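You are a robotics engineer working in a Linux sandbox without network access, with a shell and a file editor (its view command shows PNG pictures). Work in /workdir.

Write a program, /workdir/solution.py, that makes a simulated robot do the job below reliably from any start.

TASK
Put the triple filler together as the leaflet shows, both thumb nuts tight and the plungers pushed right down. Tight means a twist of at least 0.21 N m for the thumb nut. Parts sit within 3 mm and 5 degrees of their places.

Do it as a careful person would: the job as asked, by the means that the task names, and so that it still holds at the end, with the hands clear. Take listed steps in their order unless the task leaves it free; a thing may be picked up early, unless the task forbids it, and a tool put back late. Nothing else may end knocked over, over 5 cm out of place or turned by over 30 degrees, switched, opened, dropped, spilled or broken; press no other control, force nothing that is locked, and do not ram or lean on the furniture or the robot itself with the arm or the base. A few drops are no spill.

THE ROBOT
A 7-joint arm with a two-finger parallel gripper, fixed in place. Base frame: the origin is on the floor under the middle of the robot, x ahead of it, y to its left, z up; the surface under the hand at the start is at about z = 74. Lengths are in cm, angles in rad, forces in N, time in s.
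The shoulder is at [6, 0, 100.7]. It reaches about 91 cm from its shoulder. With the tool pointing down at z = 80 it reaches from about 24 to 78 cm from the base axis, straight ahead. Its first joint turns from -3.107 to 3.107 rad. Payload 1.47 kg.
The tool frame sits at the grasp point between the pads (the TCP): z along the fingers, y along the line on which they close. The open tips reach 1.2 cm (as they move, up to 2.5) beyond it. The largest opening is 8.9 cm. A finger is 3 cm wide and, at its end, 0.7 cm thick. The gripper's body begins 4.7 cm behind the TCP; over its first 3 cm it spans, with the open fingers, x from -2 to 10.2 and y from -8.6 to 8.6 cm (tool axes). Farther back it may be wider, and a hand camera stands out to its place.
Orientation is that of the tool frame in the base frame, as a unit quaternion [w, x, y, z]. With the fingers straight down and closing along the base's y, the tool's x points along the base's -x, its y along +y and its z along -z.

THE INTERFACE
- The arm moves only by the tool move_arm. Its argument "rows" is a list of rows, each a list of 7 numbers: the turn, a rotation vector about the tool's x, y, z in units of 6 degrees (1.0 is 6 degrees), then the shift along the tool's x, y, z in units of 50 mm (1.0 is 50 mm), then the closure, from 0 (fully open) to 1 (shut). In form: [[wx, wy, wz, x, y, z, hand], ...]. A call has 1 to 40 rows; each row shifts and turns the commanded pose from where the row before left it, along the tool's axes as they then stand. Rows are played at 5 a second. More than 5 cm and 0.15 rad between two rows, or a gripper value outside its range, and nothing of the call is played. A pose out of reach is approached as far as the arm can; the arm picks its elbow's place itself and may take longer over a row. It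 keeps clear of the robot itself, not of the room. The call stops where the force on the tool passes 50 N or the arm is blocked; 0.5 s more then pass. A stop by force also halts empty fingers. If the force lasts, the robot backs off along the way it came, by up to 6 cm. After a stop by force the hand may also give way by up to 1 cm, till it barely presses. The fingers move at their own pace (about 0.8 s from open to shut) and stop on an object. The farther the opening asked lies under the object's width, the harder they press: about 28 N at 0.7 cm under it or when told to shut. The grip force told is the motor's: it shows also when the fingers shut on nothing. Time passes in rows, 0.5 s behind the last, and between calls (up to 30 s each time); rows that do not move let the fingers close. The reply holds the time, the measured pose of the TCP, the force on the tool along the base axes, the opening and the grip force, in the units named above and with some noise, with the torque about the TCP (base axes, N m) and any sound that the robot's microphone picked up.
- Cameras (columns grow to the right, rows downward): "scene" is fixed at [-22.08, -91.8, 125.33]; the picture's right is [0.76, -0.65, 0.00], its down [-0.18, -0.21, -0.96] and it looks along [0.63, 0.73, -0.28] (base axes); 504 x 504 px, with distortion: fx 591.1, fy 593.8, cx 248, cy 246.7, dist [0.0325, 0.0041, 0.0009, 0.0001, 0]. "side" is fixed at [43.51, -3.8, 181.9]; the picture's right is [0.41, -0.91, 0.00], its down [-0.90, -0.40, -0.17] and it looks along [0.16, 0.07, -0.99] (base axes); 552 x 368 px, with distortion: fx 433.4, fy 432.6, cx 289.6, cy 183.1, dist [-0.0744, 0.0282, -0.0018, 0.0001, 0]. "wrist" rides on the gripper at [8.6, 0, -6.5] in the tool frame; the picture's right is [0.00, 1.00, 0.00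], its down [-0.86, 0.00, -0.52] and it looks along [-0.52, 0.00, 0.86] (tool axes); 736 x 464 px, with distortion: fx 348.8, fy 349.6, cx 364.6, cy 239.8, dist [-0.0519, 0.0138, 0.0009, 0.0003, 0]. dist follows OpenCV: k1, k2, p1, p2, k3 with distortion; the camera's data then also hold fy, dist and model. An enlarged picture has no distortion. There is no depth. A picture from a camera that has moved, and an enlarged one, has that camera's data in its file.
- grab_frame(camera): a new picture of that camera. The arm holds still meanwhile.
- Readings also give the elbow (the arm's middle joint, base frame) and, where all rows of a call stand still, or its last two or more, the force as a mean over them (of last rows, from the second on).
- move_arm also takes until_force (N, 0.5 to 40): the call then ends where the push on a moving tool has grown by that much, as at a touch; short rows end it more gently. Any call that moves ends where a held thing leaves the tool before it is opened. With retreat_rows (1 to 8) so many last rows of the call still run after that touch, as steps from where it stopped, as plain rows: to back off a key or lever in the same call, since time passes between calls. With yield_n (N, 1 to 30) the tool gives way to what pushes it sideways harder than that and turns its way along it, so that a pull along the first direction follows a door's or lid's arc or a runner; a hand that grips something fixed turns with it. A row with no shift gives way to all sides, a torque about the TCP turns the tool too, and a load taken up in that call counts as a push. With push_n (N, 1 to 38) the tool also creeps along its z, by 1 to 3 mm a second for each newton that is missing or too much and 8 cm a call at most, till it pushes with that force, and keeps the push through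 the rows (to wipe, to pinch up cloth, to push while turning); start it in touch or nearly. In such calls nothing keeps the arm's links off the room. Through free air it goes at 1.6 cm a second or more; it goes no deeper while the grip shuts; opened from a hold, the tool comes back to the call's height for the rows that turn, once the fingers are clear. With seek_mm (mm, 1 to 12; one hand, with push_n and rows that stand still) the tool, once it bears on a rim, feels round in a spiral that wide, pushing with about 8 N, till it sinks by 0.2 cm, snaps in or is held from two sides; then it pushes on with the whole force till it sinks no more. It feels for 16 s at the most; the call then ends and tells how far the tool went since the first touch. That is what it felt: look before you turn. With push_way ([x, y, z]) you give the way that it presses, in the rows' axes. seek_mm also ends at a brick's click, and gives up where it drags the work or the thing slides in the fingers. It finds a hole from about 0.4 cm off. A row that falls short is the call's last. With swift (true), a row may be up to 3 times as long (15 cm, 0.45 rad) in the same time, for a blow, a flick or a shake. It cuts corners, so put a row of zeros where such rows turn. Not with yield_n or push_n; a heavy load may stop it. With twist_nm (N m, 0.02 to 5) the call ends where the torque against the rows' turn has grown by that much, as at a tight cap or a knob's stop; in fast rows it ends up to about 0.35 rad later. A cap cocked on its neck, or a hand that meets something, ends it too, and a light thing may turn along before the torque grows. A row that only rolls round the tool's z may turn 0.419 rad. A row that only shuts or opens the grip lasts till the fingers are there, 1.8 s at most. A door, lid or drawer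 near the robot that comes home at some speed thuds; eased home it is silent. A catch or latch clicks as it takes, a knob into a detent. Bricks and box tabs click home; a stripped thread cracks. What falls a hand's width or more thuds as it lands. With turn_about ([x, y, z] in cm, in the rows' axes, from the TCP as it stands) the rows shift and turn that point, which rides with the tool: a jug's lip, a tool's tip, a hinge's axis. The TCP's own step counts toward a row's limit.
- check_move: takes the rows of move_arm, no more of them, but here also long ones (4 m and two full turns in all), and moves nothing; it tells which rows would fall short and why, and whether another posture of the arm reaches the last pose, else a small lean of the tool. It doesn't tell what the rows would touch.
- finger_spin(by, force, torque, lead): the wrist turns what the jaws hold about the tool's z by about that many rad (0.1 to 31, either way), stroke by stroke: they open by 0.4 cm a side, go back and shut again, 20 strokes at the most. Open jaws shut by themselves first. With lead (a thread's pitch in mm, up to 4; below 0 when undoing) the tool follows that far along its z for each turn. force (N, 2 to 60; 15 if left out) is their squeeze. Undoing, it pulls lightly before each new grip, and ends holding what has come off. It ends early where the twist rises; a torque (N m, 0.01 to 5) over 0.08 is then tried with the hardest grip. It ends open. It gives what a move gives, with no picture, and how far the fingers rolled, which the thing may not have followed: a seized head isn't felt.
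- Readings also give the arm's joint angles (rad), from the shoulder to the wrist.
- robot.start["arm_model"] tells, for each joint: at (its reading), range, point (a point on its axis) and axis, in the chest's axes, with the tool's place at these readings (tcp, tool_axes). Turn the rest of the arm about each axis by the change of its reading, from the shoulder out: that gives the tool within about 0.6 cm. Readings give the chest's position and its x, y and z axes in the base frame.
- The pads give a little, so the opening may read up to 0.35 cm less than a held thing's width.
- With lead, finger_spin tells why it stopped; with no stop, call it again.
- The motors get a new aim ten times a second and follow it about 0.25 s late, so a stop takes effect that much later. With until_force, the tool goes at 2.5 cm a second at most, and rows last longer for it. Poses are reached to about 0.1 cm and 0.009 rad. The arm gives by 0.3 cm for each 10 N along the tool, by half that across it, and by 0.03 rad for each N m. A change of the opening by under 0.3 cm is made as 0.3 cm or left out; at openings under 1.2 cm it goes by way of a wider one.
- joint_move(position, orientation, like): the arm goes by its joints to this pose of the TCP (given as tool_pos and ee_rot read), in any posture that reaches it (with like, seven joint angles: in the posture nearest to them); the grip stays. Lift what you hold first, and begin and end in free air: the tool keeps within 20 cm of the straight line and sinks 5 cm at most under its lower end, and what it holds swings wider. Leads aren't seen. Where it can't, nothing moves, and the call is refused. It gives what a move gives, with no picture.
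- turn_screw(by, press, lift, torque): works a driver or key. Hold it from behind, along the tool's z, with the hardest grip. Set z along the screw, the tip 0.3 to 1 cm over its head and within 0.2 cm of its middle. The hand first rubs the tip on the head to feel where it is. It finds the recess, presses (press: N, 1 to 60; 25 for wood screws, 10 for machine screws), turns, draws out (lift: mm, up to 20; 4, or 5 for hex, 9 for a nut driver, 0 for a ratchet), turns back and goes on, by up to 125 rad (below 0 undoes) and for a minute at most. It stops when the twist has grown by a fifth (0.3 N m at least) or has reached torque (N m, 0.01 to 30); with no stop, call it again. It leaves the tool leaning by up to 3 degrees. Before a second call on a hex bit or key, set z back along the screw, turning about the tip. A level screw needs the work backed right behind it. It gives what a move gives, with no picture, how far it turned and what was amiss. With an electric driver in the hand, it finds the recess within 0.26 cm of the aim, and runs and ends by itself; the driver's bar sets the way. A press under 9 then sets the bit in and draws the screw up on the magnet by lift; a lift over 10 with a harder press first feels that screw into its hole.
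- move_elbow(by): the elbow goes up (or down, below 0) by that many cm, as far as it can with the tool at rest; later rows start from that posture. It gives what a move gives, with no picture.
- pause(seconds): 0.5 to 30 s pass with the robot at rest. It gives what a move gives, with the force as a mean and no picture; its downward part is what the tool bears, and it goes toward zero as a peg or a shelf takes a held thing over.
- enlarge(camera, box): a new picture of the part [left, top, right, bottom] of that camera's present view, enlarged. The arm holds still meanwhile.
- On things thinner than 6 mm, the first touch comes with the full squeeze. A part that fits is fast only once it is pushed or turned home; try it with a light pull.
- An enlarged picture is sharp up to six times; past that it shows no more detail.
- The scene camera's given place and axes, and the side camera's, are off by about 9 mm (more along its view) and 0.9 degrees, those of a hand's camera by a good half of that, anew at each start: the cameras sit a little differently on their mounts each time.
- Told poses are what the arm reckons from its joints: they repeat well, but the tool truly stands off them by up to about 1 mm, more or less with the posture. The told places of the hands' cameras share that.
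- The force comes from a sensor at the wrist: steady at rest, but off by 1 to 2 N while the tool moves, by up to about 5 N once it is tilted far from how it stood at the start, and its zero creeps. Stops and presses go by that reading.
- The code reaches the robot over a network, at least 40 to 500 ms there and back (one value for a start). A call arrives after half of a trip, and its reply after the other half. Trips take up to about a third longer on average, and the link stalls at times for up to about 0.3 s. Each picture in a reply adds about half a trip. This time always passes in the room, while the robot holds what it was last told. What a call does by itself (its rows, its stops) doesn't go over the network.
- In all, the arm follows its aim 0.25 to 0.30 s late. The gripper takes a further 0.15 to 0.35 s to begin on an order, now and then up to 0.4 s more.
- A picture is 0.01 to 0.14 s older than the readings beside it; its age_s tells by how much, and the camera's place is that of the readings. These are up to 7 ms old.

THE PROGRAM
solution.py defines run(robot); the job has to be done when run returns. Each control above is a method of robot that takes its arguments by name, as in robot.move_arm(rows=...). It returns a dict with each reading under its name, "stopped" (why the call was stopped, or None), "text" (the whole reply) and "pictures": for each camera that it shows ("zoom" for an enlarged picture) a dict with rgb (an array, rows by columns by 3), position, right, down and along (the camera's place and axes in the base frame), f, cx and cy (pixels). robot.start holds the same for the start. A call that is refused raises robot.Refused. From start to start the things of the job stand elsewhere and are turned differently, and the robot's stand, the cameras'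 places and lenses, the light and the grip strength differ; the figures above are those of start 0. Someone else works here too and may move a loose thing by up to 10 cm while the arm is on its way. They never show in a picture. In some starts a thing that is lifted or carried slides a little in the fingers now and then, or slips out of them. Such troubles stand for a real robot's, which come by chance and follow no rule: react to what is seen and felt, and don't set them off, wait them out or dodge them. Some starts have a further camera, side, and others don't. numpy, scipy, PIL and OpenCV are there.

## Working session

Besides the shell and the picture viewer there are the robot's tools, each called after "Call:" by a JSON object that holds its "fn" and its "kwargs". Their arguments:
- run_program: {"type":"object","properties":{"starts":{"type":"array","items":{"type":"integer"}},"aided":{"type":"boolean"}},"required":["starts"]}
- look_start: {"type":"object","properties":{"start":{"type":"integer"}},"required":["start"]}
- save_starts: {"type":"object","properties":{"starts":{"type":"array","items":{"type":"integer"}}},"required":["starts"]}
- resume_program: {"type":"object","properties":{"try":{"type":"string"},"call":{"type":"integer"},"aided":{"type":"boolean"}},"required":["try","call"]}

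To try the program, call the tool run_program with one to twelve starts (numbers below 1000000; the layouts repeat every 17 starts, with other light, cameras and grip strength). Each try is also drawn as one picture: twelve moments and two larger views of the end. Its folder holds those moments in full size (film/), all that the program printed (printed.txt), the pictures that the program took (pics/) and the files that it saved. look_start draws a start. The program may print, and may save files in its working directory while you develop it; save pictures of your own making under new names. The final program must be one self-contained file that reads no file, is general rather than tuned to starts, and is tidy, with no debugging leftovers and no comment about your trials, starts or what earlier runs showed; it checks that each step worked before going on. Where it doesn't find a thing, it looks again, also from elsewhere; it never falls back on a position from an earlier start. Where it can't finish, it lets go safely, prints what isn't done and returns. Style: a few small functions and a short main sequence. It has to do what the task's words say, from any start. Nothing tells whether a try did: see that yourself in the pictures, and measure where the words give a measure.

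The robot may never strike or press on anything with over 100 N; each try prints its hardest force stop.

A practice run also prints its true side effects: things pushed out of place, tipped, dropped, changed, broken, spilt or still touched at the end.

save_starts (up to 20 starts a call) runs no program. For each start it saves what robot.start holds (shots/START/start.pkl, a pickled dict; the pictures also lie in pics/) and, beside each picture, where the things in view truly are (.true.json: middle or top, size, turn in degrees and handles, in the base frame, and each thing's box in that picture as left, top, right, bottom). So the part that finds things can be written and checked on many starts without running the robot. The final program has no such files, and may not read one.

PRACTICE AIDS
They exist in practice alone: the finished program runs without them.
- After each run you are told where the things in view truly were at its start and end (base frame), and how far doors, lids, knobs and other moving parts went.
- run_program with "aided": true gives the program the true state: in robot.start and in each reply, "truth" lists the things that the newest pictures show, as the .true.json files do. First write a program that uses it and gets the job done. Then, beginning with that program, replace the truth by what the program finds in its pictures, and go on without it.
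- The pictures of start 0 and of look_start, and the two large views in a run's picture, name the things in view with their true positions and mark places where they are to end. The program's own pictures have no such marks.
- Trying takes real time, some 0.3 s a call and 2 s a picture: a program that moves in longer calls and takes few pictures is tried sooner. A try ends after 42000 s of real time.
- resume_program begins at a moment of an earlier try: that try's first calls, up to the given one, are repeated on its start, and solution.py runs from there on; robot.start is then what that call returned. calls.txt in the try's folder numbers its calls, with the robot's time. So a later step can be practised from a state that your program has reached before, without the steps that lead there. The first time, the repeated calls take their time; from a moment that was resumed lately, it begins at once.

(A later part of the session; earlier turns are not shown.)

```bash
cd /workdir && cat src/f_steps.py
```

```text
# ---------------------------------------------------------------- the work place

TOUCH = 6.0                     # N, a force that ends a careful move
LOOKOUTS = [(52, 26, 120, 38), (56, 0, 120, 38), (52, -26, 120, 38)]    # the camera's place and the hand's lean
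LOOKOUT_CHANGES = [(0, 0, 0, 0), (-4, 8, 0, -18), (14, 8, -4, -18), (-10, -8, -4, -10), (16, -8, -8, -4)]


class Cell:
    """The arm with its camera, what it holds (in the tool's frame), and the scene before it."""

    def __init__(self, robot):
        self.arm = Arm(robot)
        self.camera = Camera(self.arm)
        self.scene = self.held = self.hold = None
        self.vain_looks = 0

    @property
    def part(self):
        """The held part in the base frame."""
        return self.held.moved(self.arm.pose)

    def overview(self, take_views):
        """Views from three places high over the table, which change as long as looks lead to nothing."""
        views = []
        lookouts = np.add(LOOKOUTS, LOOKOUT_CHANGES[self.vain_looks % len(LOOKOUT_CHANGES)])
        for *eye, lean in lookouts if self.arm.pose[1, 3] > 0 else lookouts[::-1]:
            self.arm.jump(drawn_in(hand_at(eye, 0, lean) @ shift(*-self.camera.on_tool[:3, 3])))
            views += take_views()
        return views

    def calibrate_camera(self):
        """Finds the stand and, by looking at it from all round, how the camera sits on the hand."""
        views = self.overview(self.camera.wide)
        for _, stand in scan(STAND, views, table_spots(STAND), STAND.tolerance)[:1]:
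            stand, _ = fit(stand, views, reaches=(1, .7, .5, .3))
            for twist in (-100, 0, 100):
                self.arm.jump(drawn_in(hand_at(stand.middle + 16 * UP, bearing(stand.middle) + twist)))
                views += self.camera.close_up(stand, 2)
            stand.pose, correction = calibrate(stand, views)
            for view in views:
                view.pose = view.pose @ correction
            if min(fit(stand, [view], freedom=FIXED, reaches=(.08,))[1] for view in (views[1], *views[3:])) > 0.35:
                self.camera.mount, self.scene = correction, Scene(stand)
                return
        raise Setback('the stand was not found')

    def survey(self):
        """Looks over the whole table and brings the scene up to date."""
        self.rise()
        try:
            if self.scene is None:
                self.calibrate_camera()
            views = self.overview(self.camera.quarters)
        finally:
            self.vain_looks += 1
        self.note_stand(*self.scene.find_stand(views))
        self.scene.check_open_seats(views)
        self.scene.take_stock(views)

    def note_stand(self, likeness, stand):
        if likeness < LIKELY:
            raise Setback('the stand is not where it was')
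        self.scene.stand = stand

    def check_stand(self):
        """Fits the stand anew. If it seems to have been moved, a look at all of it from above decides."""
        def look():
            return self.scene.find_stand(self.camera.wide(), [self.part] if self.held else [])

        middle = self.scene.stand.middle
        likeness, stand = look()
        if likeness < LIKELY or norm(stand.middle - middle) > 1:
            self.rise()
            self.arm.go(drawn_in(hand_at(middle + 20 * UP, bearing(middle))), within=3)
            likeness, stand = look()
        self.note_stand(likeness, stand)

    def check_held(self):
        views = self.camera.close_up(self.part, 1.5)
        likeness, part = as_held(self.part, self.arm.pose, views)
        if likeness < LIKELY or self.arm.width < 0.8:
            raise Setback(f'the {part.kind.name} is no longer held properly')
        self.held = part.moved(inv(self.arm.pose))

    def look_again(self, part):
        """The part as a close look shows it."""
        views, others = self.camera.close_up(part, 1.5), [thing for thing in self.scene.things if thing is not part]
        nearby = best_offset(part, views, grid(spaced(-1, 1, 0.15), spaced(-1, 1, 0.15), [0]), 0.2, others)[1]
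        likeness, seen = best_first(settled(guess, views, others) for guess in (part, nearby))[0]
        if likeness < LIKELY or norm(seen.surface - part.surface, axis=1).max() > 1.2:
            self.scene.loose.remove(part)
            raise Setback(f'the {part.kind.name} is not where it was')
        return seen

    def rise(self):
        self.arm.go(*way_up(self.arm.aim), within=3)

    def travel(self, goal):
        """Goes to a tool pose; it feels its way down, and all the way when it carries a part low."""
        arm = self.arm
        if arm.off(goal) < 1 and norm(turn_of(goal @ inv(arm.pose))) < 4:
            way = []
        elif self.held and not is_bent_back(arm.joints) and not is_bent_back(arm.posture(goal)):
            way = route(arm.aim, goal, arm.width, self.scene.obstacles(), self.held)
        else:
            top, *way = reversed(way_up(goal))
            self.rise()
            arm.jump(top)
        arm.go(*way, goal, within=0.12, until_force=TOUCH)


# ---------------------------------------------------------------- handling parts

def pick(cell, part, hold, tool):
    arm = cell.arm
    above = max(3.5, part.surface[:, 2].max() - TABLE - headroom(tool, hold.opening) + HOVER)
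    arm.jaws(hold.opening)
    cell.travel(shift(z=above) @ tool)
    seen = cell.look_again(part)
    tool = seen.pose @ inv(part.pose) @ tool
    tool = shift(z=max(0, 0.12 - headroom(tool, hold.width))) @ tool
    arm.go(shift(z=above) @ tool, within=0.12)
    if arm.lower(arm.pose[2, 3] - tool[2, 3], TOUCH) > 0.3:
        raise Setback(f'the fingers met something at the {part.kind.name}')
    arm.jaws(0)
    if arm.width < 0.8 or (hold.is_firm and abs(arm.width - hold.width) > 0.4):
        arm.jaws(hold.opening)
        raise Setback(f'the fingers missed the {part.kind.name}')
    seen = seen.moved(shift(*-apply(inv(arm.pose), seen.middle)[1] * arm.pose[:3, 1]))
    gripped, support = fit(seen, cell.camera.close_up(seen, 1.0), reaches=(.25, .15, .1, .08))
    cell.scene.loose.remove(part)
    cell.hold, cell.held = hold, (gripped if support > LIKELY * part.kind.plain else seen).moved(inv(arm.pose))
    cell.vain_looks = 0


def release(cell):
    """Opens the fingers and lifts them off the part, which it returns."""
    part, cell.held = cell.part, None
    cell.arm.jaws(cell.hold.opening)
    cell.scene.loose.append(part)
    cell.arm.lift(4)
    return part


def goal_for(cell, placings):
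    """Of the placings, the one to which the held part can best be brought."""
    _, tool = cell.hold.best_tool(cell.arm, placings, cell.scene.obstacles())
    if tool is None:
        raise Setback(f'there is no room to put the {cell.held.kind.name} down')
    return tool @ inv(cell.hold.pose)


def tool_for(cell, goal):
    """The tool pose that brings the held part to the goal with the least change from the planned one."""
    planned = goal @ cell.hold.pose
    part = cell.held.moved(planned).pose
    if cell.held.kind.reversible and part[:3, 2] @ goal[:3, 2] < 0:
        part = part @ shift(z=cell.held.kind.height) @ turn(y=180)
    spin = heading_of((inv(goal) @ part)[:3, 0])
    return goal @ turn(z=spin if cell.held.kind.is_round else 180 * round(spin / 180)) @ inv(part) @ planned


def set_down(cell, placings):
    tool = tool_for(cell, goal_for(cell, placings))
    cell.travel(shift(z=3.5) @ tool)
    cell.arm.lower(6, 3)
    part = release(cell)
    part.pose = shift(z=TABLE - part.surface[:, 2].min()) @ part.pose


def line_up(cell, seat):
    """Brings the held part over its seat, till a fresh look calls for no more than a small correction."""
    scene, height = cell.scene, seat.mouth - seat.let_go + HOVER
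    for attempt in range(4):
        on_stand = inv(scene.stand.pose) @ goal_for(cell, turned_all_ways(scene.part_at(seat, seat.let_go)))
        # The plate hides the stand from the camera, so it stops short at the side for the look.
        aside = 8 * np.sign(apply(inv(scene.stand.pose), cell.arm.pose[:3, 3])[1]) * (seat.kind is PLATE)
        waiting = shift(0, aside, height) @ on_stand
        cell.travel(tool_for(cell, scene.stand.pose @ waiting))
        if attempt == 0:
            cell.check_stand()
        cell.check_held()
        if cell.arm.off(tool_for(cell, scene.stand.pose @ waiting)) < 0.6:
            return cell.arm.go(tool_for(cell, scene.stand.pose @ shift(z=height) @ on_stand), within=0.12, until_force=TOUCH)
    raise Setback(f'the {seat.kind.name} could not be lined up')


def insert(cell, seat):
    """Lowers the held part into its seat, feeling for the hole if it stops short, and lets go."""
    deep_enough = max(seat.let_go + 0.45, seat.home + seat.slack)
    for force in (8, 12, 16):
        line_up(cell, seat)
        cell.arm.lower(cell.part.foot - seat.let_go + 0.15, 5)
        if cell.part.foot > deep_enough:
            cell.arm.press(force)
        if cell.part.foot > deep_enough:
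            cell.arm.press(force, seek_mm=force / 4 + 0.5)
        if cell.part.foot < deep_enough:
            part = release(cell)
            cell.scene.check_seat(seat, cell.camera.close_up(part, 1.5))
            if seat not in cell.scene.seated:
                raise Setback(f'the {seat.kind.name} was not seen in its seat')
            return cell.scene.loose.remove(part)
        cell.arm.lift(seat.mouth + HOVER - cell.part.foot)
    raise Setback(f'the {seat.kind.name} would not go in')


def draw_nearer(cell, part):
    """Hooks a far hole of the clamp plate over a part that is out of reach and pulls it toward the robot."""
    arm, scene, plate = cell.arm, cell.scene, cell.scene.all_of(PLATE)[0]
    hooked = shift(*part.middle[:2], part.surface[:, 2].max() - 1) @ turn(z=bearing(part.middle))
    for hole, aslant in product((HOLES[-1], POSTS[-1]), (0, -10, 10, -20, 20, -35, 35)):
        rake = Thing(PLATE, hooked @ turn(z=aslant) @ turn(y=10) @ shift(-hole))
        pull = shift(*-8 * rake.pose[:2, 0])
        if any(part_lift(each, scene.obstacles(but=part), 0.2) for each in (rake, rake.moved(pull))):
            continue
        plan = plan_transfer(arm, plate, side_holds(PLATE), turned_all_ways(rake), scene.obstacles(but=plate))
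        if plan:
            pick(cell, plate, *plan)
            cell.travel(shift(z=HOVER + 1) @ tool_for(cell, goal_for(cell, turned_all_ways(rake))))
            arm.lower(HOVER + 1, 3)
            arm.go(pull @ arm.aim, until_force=2 * TOUCH)
            arm.lift(4)
            set_down(cell, turned_all_ways(plate))
            return cell.survey()


def choose_move(cell, seat):
    """A part for the seat, how to take it, and where to set it down if it can't go straight in."""
    scene, kind = cell.scene, seat.kind
    holds = list(side_holds(kind))
    for part in sorted(scene.all_of(kind), key=lambda part: norm(part.middle - scene.stand.middle)):
        obstacles = scene.obstacles(but=part)
        plan = plan_transfer(cell.arm, part, holds, turned_all_ways(scene.part_at(seat, seat.let_go)), obstacles)
        if plan:
            return part, *plan, None
        for ways, as_it_lies in ((holds, False), (rough_holds(part), True)):
            placings = free_placings(part, obstacles, as_it_lies)
            plan = plan_transfer(cell.arm, part, ways, placings, obstacles)
            if plan:
                return part, *plan, placings
    scene.loose = [thing for thing in scene.loose if thing.kind is not kind]
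    raise Setback(f'no {kind.name} was found that the hand can take')


def fill_seat(cell, seat):
    for _ in range(6):
        parts = cell.scene.all_of(seat.kind)
        if parts and cell.scene.all_of(PLATE) and all(norm((part.middle - SHOULDER)[:2]) > REACH for part in parts):
            draw_nearer(cell, parts[0])
        part, hold, tool, stopover = choose_move(cell, seat)
        pick(cell, part, hold, tool)
        if not stopover:
            return insert(cell, seat)
        set_down(cell, stopover)
    raise Setback(f'the {seat.kind.name} could not be turned upright')


def fill(cell, up_to):
    """Puts a part into each empty seat, in the leaflet's order."""
    for seat in SEATS[:SEATS.index(up_to) + 1]:
        if seat not in cell.scene.seated:
            fill_seat(cell, seat)


# ---------------------------------------------------------------- screwing and pushing

TIGHT, TIGHTEN = 0.21, 0.33     # N m: the twist that the task calls tight, and the one aimed at
PITCH = 1.25                    # mm


def hover_over(cell, seat, tips, width, opening):
    """Brings the upright hand over a seated part; returns the pose below that has the fingertips at a height."""
    hold = Hold(hand_at((0, 0, tips + fingertip(width)), 0), width, opening)
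    above = shift(z=cell.scene.seated[seat] + seat.kind.height + HOVER + 0.5 - tips)
    cell.arm.jaws(opening)
    for checked in (False, True):
        _, tool = hold.best_tool(cell.arm, turned_all_ways(cell.scene.part_at(seat, 0)), cell.scene.obstacles(but=seat))
        if tool is None:
            raise Setback(f'the hand can not get over the {seat.kind.name}')
        cell.travel(above @ tool)
        if not checked:
            cell.check_stand()
    return tool


def screw(cell, seat, by):
    """Turns a nut down by so many rad or till it is tight; returns how far it turned and whether it is tight."""
    arm, rolled, twist = cell.arm, 0.0, 0.0
    tool = hover_over(cell, seat, seat.home + 0.65, NUT.width, NUT.width + 1.2)
    if arm.lower(arm.pose[2, 3] - tool[2, 3], TOUCH) > 0.3:
        raise Setback('the fingers met something at the thumb nut')
    for _ in range(8):
        if rolled < by - 1 and twist < TIGHT + 0.045:
            arm.lift(tool[2, 3] - arm.aim[2, 3])
            account = arm.spin(by=min(by - rolled, 15.5), force=15, torque=TIGHTEN, lead=PITCH)
            rolled += abs(float(re.search(r'fingers rolled: (\S+)', account)[1]))
            stalled = re.search(r'at about ([\d.]+) N m', account)
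            twist = max(twist, float(stalled[1]) if stalled else TIGHTEN * ('rose to the torque asked for' in account))
    cell.scene.fastened.add(seat)
    cell.scene.seated[seat] = seat.home
    arm.lift(4)
    return rolled, twist > TIGHT


def tighten_nuts(cell):
    """Runs one nut nearly down first and then works on both in turn, so that the plate stays level."""
    first, second = NUT_SEATS
    fill(cell, up_to=second)
    if first not in cell.scene.fastened:
        screw(cell, first, 30)
    other_is_tight = False
    for seat in [second, first] * 3:
        rolled, tight = screw(cell, seat, 70)
        if tight and other_is_tight and rolled < 3:
            return
        other_is_tight = tight
    raise Setback('the thumb nuts are not tight')


def push_down(cell, seat):
    """Presses a plunger with the shut fingers till it bears on the nozzle."""
    tool = hover_over(cell, seat, seat.home + PLUNGER.height, 0, 0)
    for force in (12, 25, 38):
        cell.arm.lower(cell.arm.pose[2, 3] - tool[2, 3] + 1.5, force)
        if abs(cell.arm.pose[2, 3] - tool[2, 3]) < 0.25:
            cell.scene.seated[seat] = seat.home
            return cell.arm.lift(2)
    raise Setback('a plunger is not right down')


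def push_plungers(cell):
    fill(cell, up_to=PLUNGER_SEATS[-1])
    for seat in PLUNGER_SEATS:
        push_down(cell, seat)
    cell.survey()
    if any(cell.scene.seated.get(seat) != seat.home for seat in SEATS):
        raise Setback('not all parts are seen in their places')


# ---------------------------------------------------------------- the job

STEPS = {'finding the parts': Cell.survey,
         'hanging the nozzles in the stand': partial(fill, up_to=NOZZLE_SEATS[-1]),
         'setting the barrels on': partial(fill, up_to=BARREL_SEATS[-1]),
         'laying the clamp plate on': partial(fill, up_to=PLATE_SEAT),
         'screwing the thumb nuts tight': tighten_nuts,
         'pushing the plungers in': push_plungers}


def empty_hand(cell):
    """Sets down what the hand still holds; a part that is stuck is left where it is."""
    if not cell.held or cell.arm.width < 0.8:
        cell.held = None
    elif cell.arm.lift(6, until_force=12):
        release(cell)
    else:
        set_down(cell, free_placings(cell.part, cell.scene.obstacles(), not cell.hold.is_firm))


def persist(cell, step, tries=15):
    """Does a step; after a setback it frees the hand, looks over the whole table and tries again."""
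    cell.vain_looks = 0
    for attempt in range(tries):
        try:
            if attempt and cell.scene:
                empty_hand(cell)
                cell.survey()
            step(cell)
            return True
        except Setback as setback:
            print(f'Setback: {setback}')
    return False


def give_up(cell):
    """Lets go of what the hand holds, on the table if it can, and withdraws."""
    with suppress(Setback):
        empty_hand(cell)
    with suppress(Setback):
        if cell.held:
            cell.arm.lower(cell.arm.pose[2, 3] - TABLE, 3)
            release(cell)
        cell.rise()


def run(robot):
    cell = Cell(robot)
    for index, step in enumerate(STEPS.values()):
        if not persist(cell, step):
            give_up(cell)
            print('Not done:', ', '.join(list(STEPS)[index:]))
            return
    print('The filler is assembled.')
```

```bash
cd /workdir && cat src/e_plan.py src/a_shapes.py
```

```text
# ---------------------------------------------------------------- planning

HOVER = 1.2                     # a part or the fingertips wait this far over what they go down on
CRUISE = 27.0                   # the height over the table at which the empty hand travels


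def in_column(points, low, high):
    """The points in the space between two corners or above it."""
    x, y, z = points.T
    return points[(x > low[0]) & (x < high[0]) & (y > low[1]) & (y < high[1]) & (z > low[2])]


def lift_needed(pose, boxes, obstacles, gap):
    """How far boxes in the pose's frame must rise till they, and all above them, are clear of the obstacle points."""
    needed, boxes = 0.0, np.add(boxes, [[-gap], [gap]])
    middles, spans = apply(pose, boxes.mean(axis=1)), np.ptp(boxes, axis=1) @ abs(pose[:3, :3]).T / 2
    obstacles = in_column(obstacles, (middles - spans).min(axis=0), (middles + spans).max(axis=0))
    for box, near in zip(boxes, map(partial(in_column, obstacles), middles - spans, middles + spans)):
        if len(near):
            crossings = (pose[:3, :3].T @ (near - pose[:3, 3]).T - box[..., None]) / (pose[2, :3, None] + 1e-9)
            enter, leave = crossings.min(axis=0).max(axis=0), crossings.max(axis=0).min(axis=0)
            needed = max(needed, leave[enter < leave].max(initial=0))
    return needed


def hand_lift(pose, width, obstacles, gap):
    half = hand_boxes(width)
    return lift_needed(pose, np.r_[half, np.sort(half[:4] * (1, -1, 1), axis=1)], obstacles, gap)


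def part_lift(part, obstacles, gap):
    box = [part.kind.surface.min(axis=0), part.kind.surface.max(axis=0)]
    return max(lift_needed(part.pose, [box], obstacles, gap), TABLE + gap - part.surface[:, 2].min())


def headroom(pose, width):
    """The height of the hand's lowest point over the table."""
    slope = np.array([pose[2, 0], -abs(pose[2, 1]), pose[2, 2]])
    return (hand_boxes(width) * slope).min(axis=1).sum(axis=1).min() + pose[2, 3] - TABLE


def way_up(pose):
    """Poses from this one straight up to where the hand is clear of everything."""
    return [pose, *(drawn_in(shift(z=z) @ pose) for z in spaced(0, max(0, TABLE + CRUISE - pose[2, 3]), 1.5)[1:])]


def route(start, goal, width, obstacles, held):
    """Poses that carry a part to over the goal. They rise well ahead of obstacles, and no higher than they must."""
    gap, floor = 1.2, start[2, 3]
    poses = [drawn_in(shift(z=floor - pose[2, 3]) @ pose) for pose in [start, *between(start, goal, gap)]]
    lifts = [max(hand_lift(pose, width, obstacles, gap), gap - headroom(pose, width), part_lift(held.moved(pose), obstacles, gap))
             for pose in poses]
    lifts[-1] = max(lifts[-1], goal[2, 3] - floor)
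    lifts = [min(max(lifts[:index + 8]), max(lifts[index:])) for index in range(len(lifts))]
    way = [start]
    for pair, lift in zip(zip(poses, poses[1:]), np.maximum(lifts[1:], lifts[:-1])):
        way += [pose for pose in map(drawn_in, shift(z=lift) @ pair) if not np.allclose(pose, way[-1])]
    return way


def awkwardness(tool):
    terms = to_terms(tool)
    return (norm(terms[3:5]) / 35) ** 2 + (terms[5] / 120) ** 2 + (terms[5] / 145) ** 8


def hindrance(arm, tool, hold, obstacles):
    """What the surroundings and the arm's reach add to the cost of working at a pose; infinite if they forbid it."""
    spare = LONGEST_STRETCH - max(stretch(tool), stretch(shift(z=5) @ tool))
    widths = (hold.width, hold.opening)
    if spare < 0 or min(headroom(tool, width) for width in widths) < 0.12:
        return np.inf
    gaps = list(takewhile(lambda gap: not any(hand_lift(tool, width, obstacles, gap) for width in widths), (.12, .3, .7, 1.6)))
    joints = arm.posture(tool) if gaps else None
    if joints is None or any(min(point[2] - TABLE, norm(obstacles - point, axis=1).min()) < 8 for point in arm.forearm(joints)):
        return np.inf
    return 0.5 / gaps[-1] - 0.3 + max(0, 1.5 - spare) + 3 * is_bent_back(joints)


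def cheapest(options, weigh):
    """The least of weigh(option) -> (cost, result), for (lowest possible cost, option) pairs."""
    best = (np.inf, None)
    for bound, option in sorted(options, key=lambda pair: pair[0]):
        if bound > best[0] - 0.3:
            break
        best = min(best, weigh(bound, option), key=lambda pair: pair[0])
    return best


@dataclass(eq=False)
class Hold:
    pose: np.ndarray            # the tool in the part's frame
    width: float
    opening: float
    cost: float = 0.0
    is_firm: bool = True        # the part keeps its pose as the pads close on it

    def options(self, placings):
        """The tool poses, coming from above, for (cost, pose) placings of the part: (cost, tool) pairs."""
        tools = [(cost, pose @ self.pose) for cost, pose in placings]
        return [(cost + awkwardness(tool) + 10 * tool[2, 1] ** 2, tool)
                for cost, tool in tools if tool[2, 2] < -0.46 and abs(tool[2, 1]) < 0.4]

    def best_tool(self, arm, placings, obstacles):
        return cheapest(self.options(placings), lambda cost, tool: (cost + hindrance(arm, tool, self, obstacles), tool))


def side_holds(kind):
    """The ways in which the pads can lie on two sides of a part without its meeting the rest of the hand."""
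    width, pad_spots = kind.width, ((0, 1.0), (0, 0.75), (-0.85, 0.75), (0.85, 0.75))
    for (rank, (x, z)), lean, (across, depth) in product(enumerate(kind.grips), range(-170, 181, 10), pad_spots):
        pose = hand_at((x, 0, z), 0, lean) @ shift(across, 0, depth - fingertip(width))
        cost = rank + abs(across) + 2 * (1 - depth)
        local = apply(inv(pose), kind.surface)
        if not any(((local > low - 0.3) & (local < high + 0.3)).all(axis=1).any() for low, high in hand_boxes(width)[4:]):
            yield Hold(pose, width, width + 1.5, cost)
            yield Hold(pose, width, width + 0.7, cost + 1.5)


def turned_all_ways(part):
    """The placings of a part that its symmetry makes the same: (0, pose) pairs."""
    pose = part.pose
    ends = [pose, pose @ shift(z=part.kind.height) @ turn(y=180)] if part.kind.reversible else [pose]
    if part.kind.is_round:
        ends = [end @ turn(z=heading_of(end[2, :2])) if 5 < part.lean < 175 else end for end in ends]
    return [(0, end @ turn(z=spin)) for end in ends if end[2, 2] > -0.3 or not part.kind.reversible
            for spin in range(0, 360, 15 if part.kind.is_round else 180)]


def rough_holds(part):
    """Holds across a part from any side as it lies, good enough to get it out of a corner."""
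    pose, surface = turned_all_ways(part)[0][1], part.surface
    floor = max(0, surface[:, 2].min() - TABLE)
    stations = [along for along in (0, -3.5, 3.5, -8, 8) if abs(along) < part.kind.radius - 0.5]
    for along, aslant, lean, across in product(stations, range(0, 360, 15), range(-30, 61, 15), (0, -0.9, 0.9)):
        spot = part.middle + along * pose[:3, 2 if part.kind.is_round else 0]
        tool = hand_at(spot, part.heading + aslant, lean) @ shift(across)
        local = apply(inv(tool), surface)
        sides = local[abs(local[:, 0]) < 1.7, 1]
        width = np.ptp(sides)
        if width < WIDEST - 0.4:
            tool = tool @ shift(0, sides.min() + width / 2, 1.0 - fingertip(width))
            raised = max(0, floor + 0.2 - headroom(tool, width))
            if raised < 0.9 + abs(lean) / 50:
                cost = abs(wrap(4 * aslant)) / 60 + abs(along) / 2 + abs(across) + raised
                yield Hold(inv(pose) @ shift(z=raised) @ tool, width, min(width + 1.2, WIDEST), cost, is_firm=False)


def free_placings(part, obstacles, as_it_lies=False):
    """Ways to set a part down on a free spot, best upright or with its top toward the robot: (cost, pose) pairs."""
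    spots = grid(range(38, 75, 3), range(-45, 46, 3))
    room = KDTree(obstacles[:, :2]).query(spots)[0] - part.kind.radius
    merits = np.minimum(room, 7) - 0.1 * norm(spots - part.middle[:2], axis=1) - ((norm(spots, axis=1) - 62) / 9) ** 2
    leaning_hands = [hand_at((*spot, TABLE + 3), bearing(spot), 70) for spot in spots]
    merits -= [min(hand_lift(hand, WIDEST, obstacles, 1.5), 5) for hand in leaning_hands]
    spot, placings = spots[np.where(room > 1, merits, -np.inf).argmax()], []
    attitudes = [turn(y=lean) @ turn(z=spin) for lean in part.kind.rests for spin in (0, 180)]
    if as_it_lies:
        attitudes = [turn(z=-part.heading) @ turned_all_ways(part)[0][1]]
    for attitude, away, drop in product(attitudes, range(-180, 180, 30), (0, 0.4, 0.9)):
        laid = Thing(part.kind, turn(z=bearing(spot) + 180 + away) @ attitude)
        pose = shift(*spot - laid.middle[:2], TABLE + drop - laid.surface[:, 2].min()) @ laid.pose
        placings.append((laid.lean / 5 + 3 * drop + (45 < laid.lean < 135) * abs(away) / 60, pose))
    return placings


def plan_transfer(arm, part, holds, goals, obstacles):
    """The best (hold, tool pose) for taking the part so that it can be brought to one of the goals, or None."""
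    starts = turned_all_ways(part)

    def weigh(_, hold):
        putting, _ = hold.best_tool(arm, goals, obstacles)
        taking, tool = hold.best_tool(arm, starts, obstacles) if putting < np.inf else (np.inf, None)
        return hold.cost + taking + putting, (hold, tool)

    def least(hold, placings):
        return min((cost for cost, tool in hold.options(placings) if stretch(tool) < LONGEST_STRETCH), default=np.inf)

    bounds = [(hold.cost + least(hold, starts), hold) for hold in holds]
    bounds = [(bound + least(hold, goals), hold) for bound, hold in bounds if bound < np.inf]
    return cheapest([pair for pair in bounds if pair[0] < np.inf], weigh)[1]


"""Assembles the triple filler: nozzles, barrels, clamp plate, thumb nuts, plungers.

Things are found by matching the outlines of their shapes to pictures of the wrist camera.
Lengths are in cm, angles in degrees (joints in rad), and poses are 4 x 4 matrices.
"""
import re
from contextlib import suppress
from copy import copy
from dataclasses import dataclass, replace
from functools import cached_property, lru_cache, partial
from itertools import product, takewhile

import cv2
import numpy as np
from numpy.linalg import inv, norm
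from scipy.spatial import KDTree
from scipy.spatial.transform import Rotation

UP = np.array([0.0, 0.0, 1.0])
TABLE = 74.0


class Setback(Exception):
    """A step went wrong and may be tried again."""


# ---------------------------------------------------------------- poses

def pose_of(place=(0, 0, 0), turn=(0, 0, 0)):
    pose = np.eye(4)
    pose[:3, :3] = cv2.Rodrigues(np.radians(np.asarray(turn, float)))[0]
    pose[:3, 3] = place
    return pose


def shift(x=0.0, y=0.0, z=0.0):
    return pose_of(place=(x, y, z))


def turn(x=0.0, y=0.0, z=0.0):
    return pose_of(turn=(x, y, z))


def turn_of(pose):
    return Rotation.from_matrix(pose[:3, :3]).as_rotvec(degrees=True)


def apply(pose, points):
    return np.asarray(points) @ pose[:3, :3].T + pose[:3, 3]


def unit(vectors):
    return vectors / (norm(vectors, axis=-1, keepdims=True) + 1e-9)


def angle(a, b):
    return np.degrees(np.arccos(np.clip(a @ b, -1, 1)))


def wrap(degrees):
    return (degrees + 180) % 360 - 180


def heading_of(vector):
    return np.degrees(np.arctan2(vector[1], vector[0]))


def spaced(start, end, gap):
    return np.linspace(start, end, int(np.ceil(norm(np.subtract(end, start)) / gap)) + 1)


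def grid(*ranges):
    return np.stack(np.meshgrid(*ranges), axis=-1).reshape(-1, len(ranges))


# ---------------------------------------------------------------- shapes

def circle(radius, gap):
    """Outward and tangent directions round a level circle, about gap apart."""
    a = np.linspace(0, 2 * np.pi, max(10, int(2 * np.pi * radius / gap)), endpoint=False)
    return np.c_[np.cos(a), np.sin(a), 0 * a], np.c_[-np.sin(a), np.cos(a), 0 * a]


def straight(start, end, gap):
    """A straight edge. Edges are rows of point, tangent, and 1 for a thin dark line or else 0."""
    points = spaced(start, end, gap)
    points = (points[1:] + points[:-1]) / 2
    return np.c_[points, np.tile([*unit(np.subtract(end, start)), 0], (len(points), 1))]


class Piece:
    """A simple solid, set off from the origin of the thing that it is part of."""
    offset, clear = np.zeros(3), False

    def at(self, x, z=0.0):
        piece = copy(self)
        piece.offset = self.offset + (x, 0, z)
        return piece


class Round(Piece):
    """A turned piece; its profile of (radius, height) runs anticlockwise round the material."""

    def __init__(self, profile, rings=(), clear=False):
        profile, self.rings, self.clear = np.array(profile, float), rings, clear
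        self.sides = list(zip(profile, np.roll(profile, -1, axis=0)))
        self.normals = unit(np.array([(b[1] - a[1], a[0] - b[0]) for a, b in self.sides]))
        section = cv2.fillPoly(np.zeros((800, 110), np.uint8), [np.int32(profile * 50 + (0, 5))], 1)
        self.section = cv2.erode(section, np.ones((5, 5))) > 0

    def contains(self, points):
        column = np.minimum(np.hypot(points[..., 0], points[..., 1]) * 50, 109).astype(int)
        row = np.clip(points[..., 2] * 50 + 5, 0, 799).astype(int)
        return self.section[row, column]

    def surface(self, gap):
        return np.vstack([r * circle(r, gap)[0] + z * UP for a, b in self.sides for r, z in spaced(a, b, gap)[1:]])

    def edges(self, eye, gap):
        found = [*self.rims(eye, gap), *self.flanks(eye, gap)]
        for r, z in self.rings:
            outward, tangent = circle(r, gap)
            found.append(np.c_[r * outward + z * UP, tangent, np.ones(len(tangent))])
        return np.vstack(found)

    def rims(self, eye, gap):
        """Sharp outer corners all round, and blunt ones where they form the outline."""
        for ((r, z), _), before, after in zip(self.sides, np.roll(self.normals, 1, axis=0), self.normals):
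            if r > 0 and before[0] * after[1] > before[1] * after[0]:
                outward, tangent = circle(r, gap)
                sight = np.c_[outward @ eye - r, np.full(len(outward), eye[2] - z)]
                shows = ((sight @ before) * (sight @ after) < 0) | (before @ after < 0.5)
                yield np.c_[r * outward + z * UP, tangent, np.zeros(len(tangent))][shows]

    def flanks(self, eye, gap):
        """The lines along which the view grazes the sides."""
        for (a, b), normal in zip(self.sides, self.normals):
            if normal[0] > 0.5 and b[1] - a[1] > 0.25:
                cosine = (a[0] - normal[1] / normal[0] * (eye[2] - a[1])) / (norm(eye[:2]) + 1e-6)
                for side in (-1, 1) if abs(cosine) < 1 else ():
                    bearing = np.arctan2(eye[1], eye[0]) + side * np.arccos(cosine)
                    outward = np.array([np.cos(bearing), np.sin(bearing), 0])
                    seen_gap = gap * norm(eye) / norm(eye[:2])
                    yield straight(a[0] * outward + a[1] * UP, b[0] * outward + b[1] * UP, seen_gap)


class Block(Piece):
    """A box with upright holes of (x, y, radius)."""

    def __init__(self, length, width, height, holes=()):
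        self.low, self.high = np.array([[-length / 2, -width / 2, 0], [length / 2, width / 2, height]])
        self.holes = holes

    def undrilled(self, points):
        solid = np.ones(points.shape[:-1], bool)
        for x, y, radius in self.holes:
            solid &= np.hypot(points[..., 0] - x, points[..., 1] - y) > radius + 0.04
        return solid

    def contains(self, points):
        within = ((points > self.low + 0.04) & (points < self.high - 0.04)).all(axis=-1)
        within[within] = self.undrilled(points[within])
        return within

    def surface(self, gap):
        points = grid(*(spaced(a, b, gap) for a, b in zip(self.low, self.high)))
        return points[((points == self.low) | (points == self.high)).any(axis=1) & self.undrilled(points)]

    def top(self, gap):
        return grid(*(spaced(a, b, gap) for a, b in zip(self.low[:2], self.high)), self.high[2:])

    def edges(self, eye, gap):
        corners = grid(*zip(self.low, self.high))
        found = [straight(corners[i], corners[i | bit], gap) for i in range(8) for bit in (1, 2, 4) if not i & bit]
        for (x, y, radius), z in product(self.holes, (0, self.high[2])):
            outward, tangent = circle(radius, gap / 2)
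            found.append(np.c_[radius * outward + (x, y, z), tangent, np.zeros(len(tangent))])
        return np.vstack(found)


@dataclass(eq=False)
class Kind:
    """A kind of thing. Its origin is the middle of its foot as it stands the right way up."""
    name: str
    pieces: list
    count: int = 1
    plain: float = 0.6          # the share of its outline that shows as edges in a picture
    rests: tuple = (0,)         # leans at which it can lie on a level top
    grips: tuple = ()           # (x, z) where the pads may hold it, the best first
    reversible: bool = False    # both ends are alike

    @cached_property
    def is_round(self):
        return isinstance(self.pieces[0], Round)

    @cached_property
    def tolerance(self):
        """The step of a search for it."""
        return 0.3 if self.is_round else 0.7

    @cached_property
    def surface(self):
        return np.vstack([piece.surface(0.45) + piece.offset for piece in self.pieces])

    @cached_property
    def height(self):
        return self.surface[:, 2].max()

    @cached_property
    def width(self):
        return np.ptp(self.surface[:, 1])

    @cached_property
    def radius(self):
        return norm(self.surface - self.height / 2 * UP, axis=1).max()

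    def contains(self, points):
        return np.any([piece.contains(points - piece.offset) for piece in self.pieces], axis=0)

    def hides(self, points, eye):
        """Which points (own frame) the material hides from the eye."""
        rays = unit(eye - points)
        nearest = ((self.height / 2 * UP - points) * rays).sum(axis=1, keepdims=True)
        steps = np.maximum(nearest - self.radius, 0.15) + np.arange(0, min(2 * self.radius, 22), 0.25)
        samples = points[:, None] + rays[:, None] * np.minimum(steps, norm(eye - points, axis=1)[:, None])[..., None]
        hidden = np.zeros(len(points), bool)
        for piece in self.pieces:
            if not piece.clear:
                hidden[~hidden] = piece.contains(samples[~hidden] - piece.offset).any(axis=1)
        return hidden

    @lru_cache(2048)
    def outline(self, eye=(20, 20, 40), coarse=False):
        """The edges that show from the eye, evenly spaced as seen, all in its own frame."""
        gap = np.sqrt(self.radius) / (3 if coarse else 9)
        edges = np.vstack([piece.edges(eye - piece.offset, gap) + [*piece.offset, 0, 0, 0, 0] for piece in self.pieces])
        seen_length = norm(np.cross(edges[:, 3:6], unit(edges[:, :3] - eye)), axis=1).cumsum()
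        edges = edges[np.diff(seen_length // 1, prepend=0) > 0]
        return edges[~self.hides(edges[:, :3], eye)]


@dataclass(eq=False)
class Thing:
    kind: Kind
    pose: np.ndarray

    @property
    def middle(self):
        return apply(self.pose, self.kind.height / 2 * UP)

    @property
    def surface(self):
        return apply(self.pose, self.kind.surface)

    @property
    def lean(self):
        return angle(self.pose[:3, 2], UP)

    @property
    def foot(self):
        """The height over the table of the lower end of its axis."""
        return self.pose[2, 3] + min(0, self.kind.height * self.pose[2, 2]) - TABLE

    @property
    def heading(self):
        return heading_of(self.pose[:3, 2 if self.kind.is_round else 0])

    def moved(self, by):
        return Thing(self.kind, by @ self.pose)

    def overlaps(self, other):
        distance = norm(self.middle - other.middle)
        if self.kind.is_round and other.kind.is_round and distance < 2.4:
            return True
        return (distance < self.kind.radius + other.kind.radius
                and other.kind.contains(apply(inv(other.pose), self.surface + 0.15 * UP)).mean() > 0.1)


def resting(kind, x, y, z, heading=0.0, lean=0.0):
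    """A thing that lies on a level top at height z, with its middle over x, y."""
    pose = turn(z=heading) @ turn(y=lean) @ shift(z=-kind.height / 2)
    return Thing(kind, shift(x, y, z - (kind.surface @ pose[2, :3]).min() - pose[2, 3]) @ pose)


# ---------------------------------------------------------------- the filler and what stands round it

HOLES, POSTS = (-5.0, 0.0, 5.0), (-9.85, 9.85)
RACK_HOLES = grid((-6, 0, 6), (-3.4, 3.4), (0.6,))
POST = Round([(0, 1.2), (.85, 1.2), (.85, 5), (.7, 5), (.7, 11.8), (.4, 11.8), (.4, 13.6), (.34, 14.1), (0, 14.1)])

STAND = Kind('stand', [Block(24, 11, 1.2), Block(22.4, 5.2, .8, [(x, 0, 1.27) for x in HOLES]).at(0, 4.8),
                       *map(POST.at, POSTS)], plain=0.5)
RACK = Kind('rack', [Block(18, 13, 3.4, [(x, y, 1.35) for x, y, _ in RACK_HOLES])], plain=0.48)
PLATE_REST = Kind('plate rest', [Block(14, 4, .4), *map(Block(1.2, 6, 1.6).at, (-7.5, 7.5))])
LEAFLET = Kind('leaflet', [Block(.35, 42, 30.5)], plain=0.45, rests=(30,))
NOZZLE = Kind('nozzle', [Round([(.29, 0), (.4, 0), (1.2, 2.2), (1.2, 2.6), (1.8, 2.6), (1.8, 2.9), (1.35, 2.9),
                                (1.35, 3.8), (1.18, 4.1), (1.03, 4.1), (1.03, 2.2)])],
              count=3, rests=(0, 62, 117, 180), grips=((0, 2.75),))
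BARREL = Kind('barrel', [Round([(1.4, 0), (1.8, 0), (1.8, 6), (1.4, 6)], [(1.81, z) for z in (1.5, 3, 4.5)], clear=True)],
              count=3, plain=0.42, rests=(0, 90), grips=((0, 3.6),), reversible=True)
PLATE = Kind('clamp plate', [Block(22.4, 4.4, .6, [(x, 0, 1.45) for x in HOLES] + [(x, 0, .47) for x in POSTS])],
             grips=((0, .1), (0, .9), (4, .9), (-4, .9)), reversible=True)
NUT = Kind('thumb nut', [Round([(.41, 0), (.8, 0), (.8, .4), (1.36, .4), (1.36, 1.5), (.41, 1.5)])],
           count=2, rests=(0, 90, 180), grips=((0, 1.35), (0, .9), (0, .28)))
PLUNGER = Kind('plunger', [Round([(0, 0), (1.18, 0), (1.35, .25), (1.35, 1.7), (.5, 1.7), (.5, 7.1), (1.2, 7.1),
                                  (1.3, 7.2), (1.3, 8.3), (1.2, 8.4), (0, 8.4)])],
               count=3, rests=(0, 90, 180), grips=((0, 7.6), (0, .7)))
PARTS = (PLATE, PLUNGER, BARREL, NOZZLE, NUT)


@dataclass(frozen=True)
class Seat:
    """Where a part belongs along the stand. The heights are those of its foot."""
    kind: Kind
    x: float
    mouth: float        # where it begins to go in
    let_go: float       # where the hand lets go of it
    home: float
    slack: float = 0.3  # how far over its home it may stay till it is screwed or pushed down


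NOZZLE_SEATS = [Seat(NOZZLE, x, 5.6, 4.6, 3.0) for x in HOLES]
BARREL_SEATS = [Seat(BARREL, x, 7.1, 5.9, 5.9) for x in HOLES]
PLATE_SEAT = Seat(PLATE, 0.0, 14.1, 11.9, 11.9)
NUT_SEATS = [Seat(NUT, x, 14.1, 13.2, 12.5, 1.1) for x in POSTS]
PLUNGER_SEATS = [Seat(PLUNGER, x, 12.5, 7.1, 7.1, 4.0) for x in HOLES]
SEATS = [*NOZZLE_SEATS, *BARREL_SEATS, PLATE_SEAT, *NUT_SEATS, *PLUNGER_SEATS]
```

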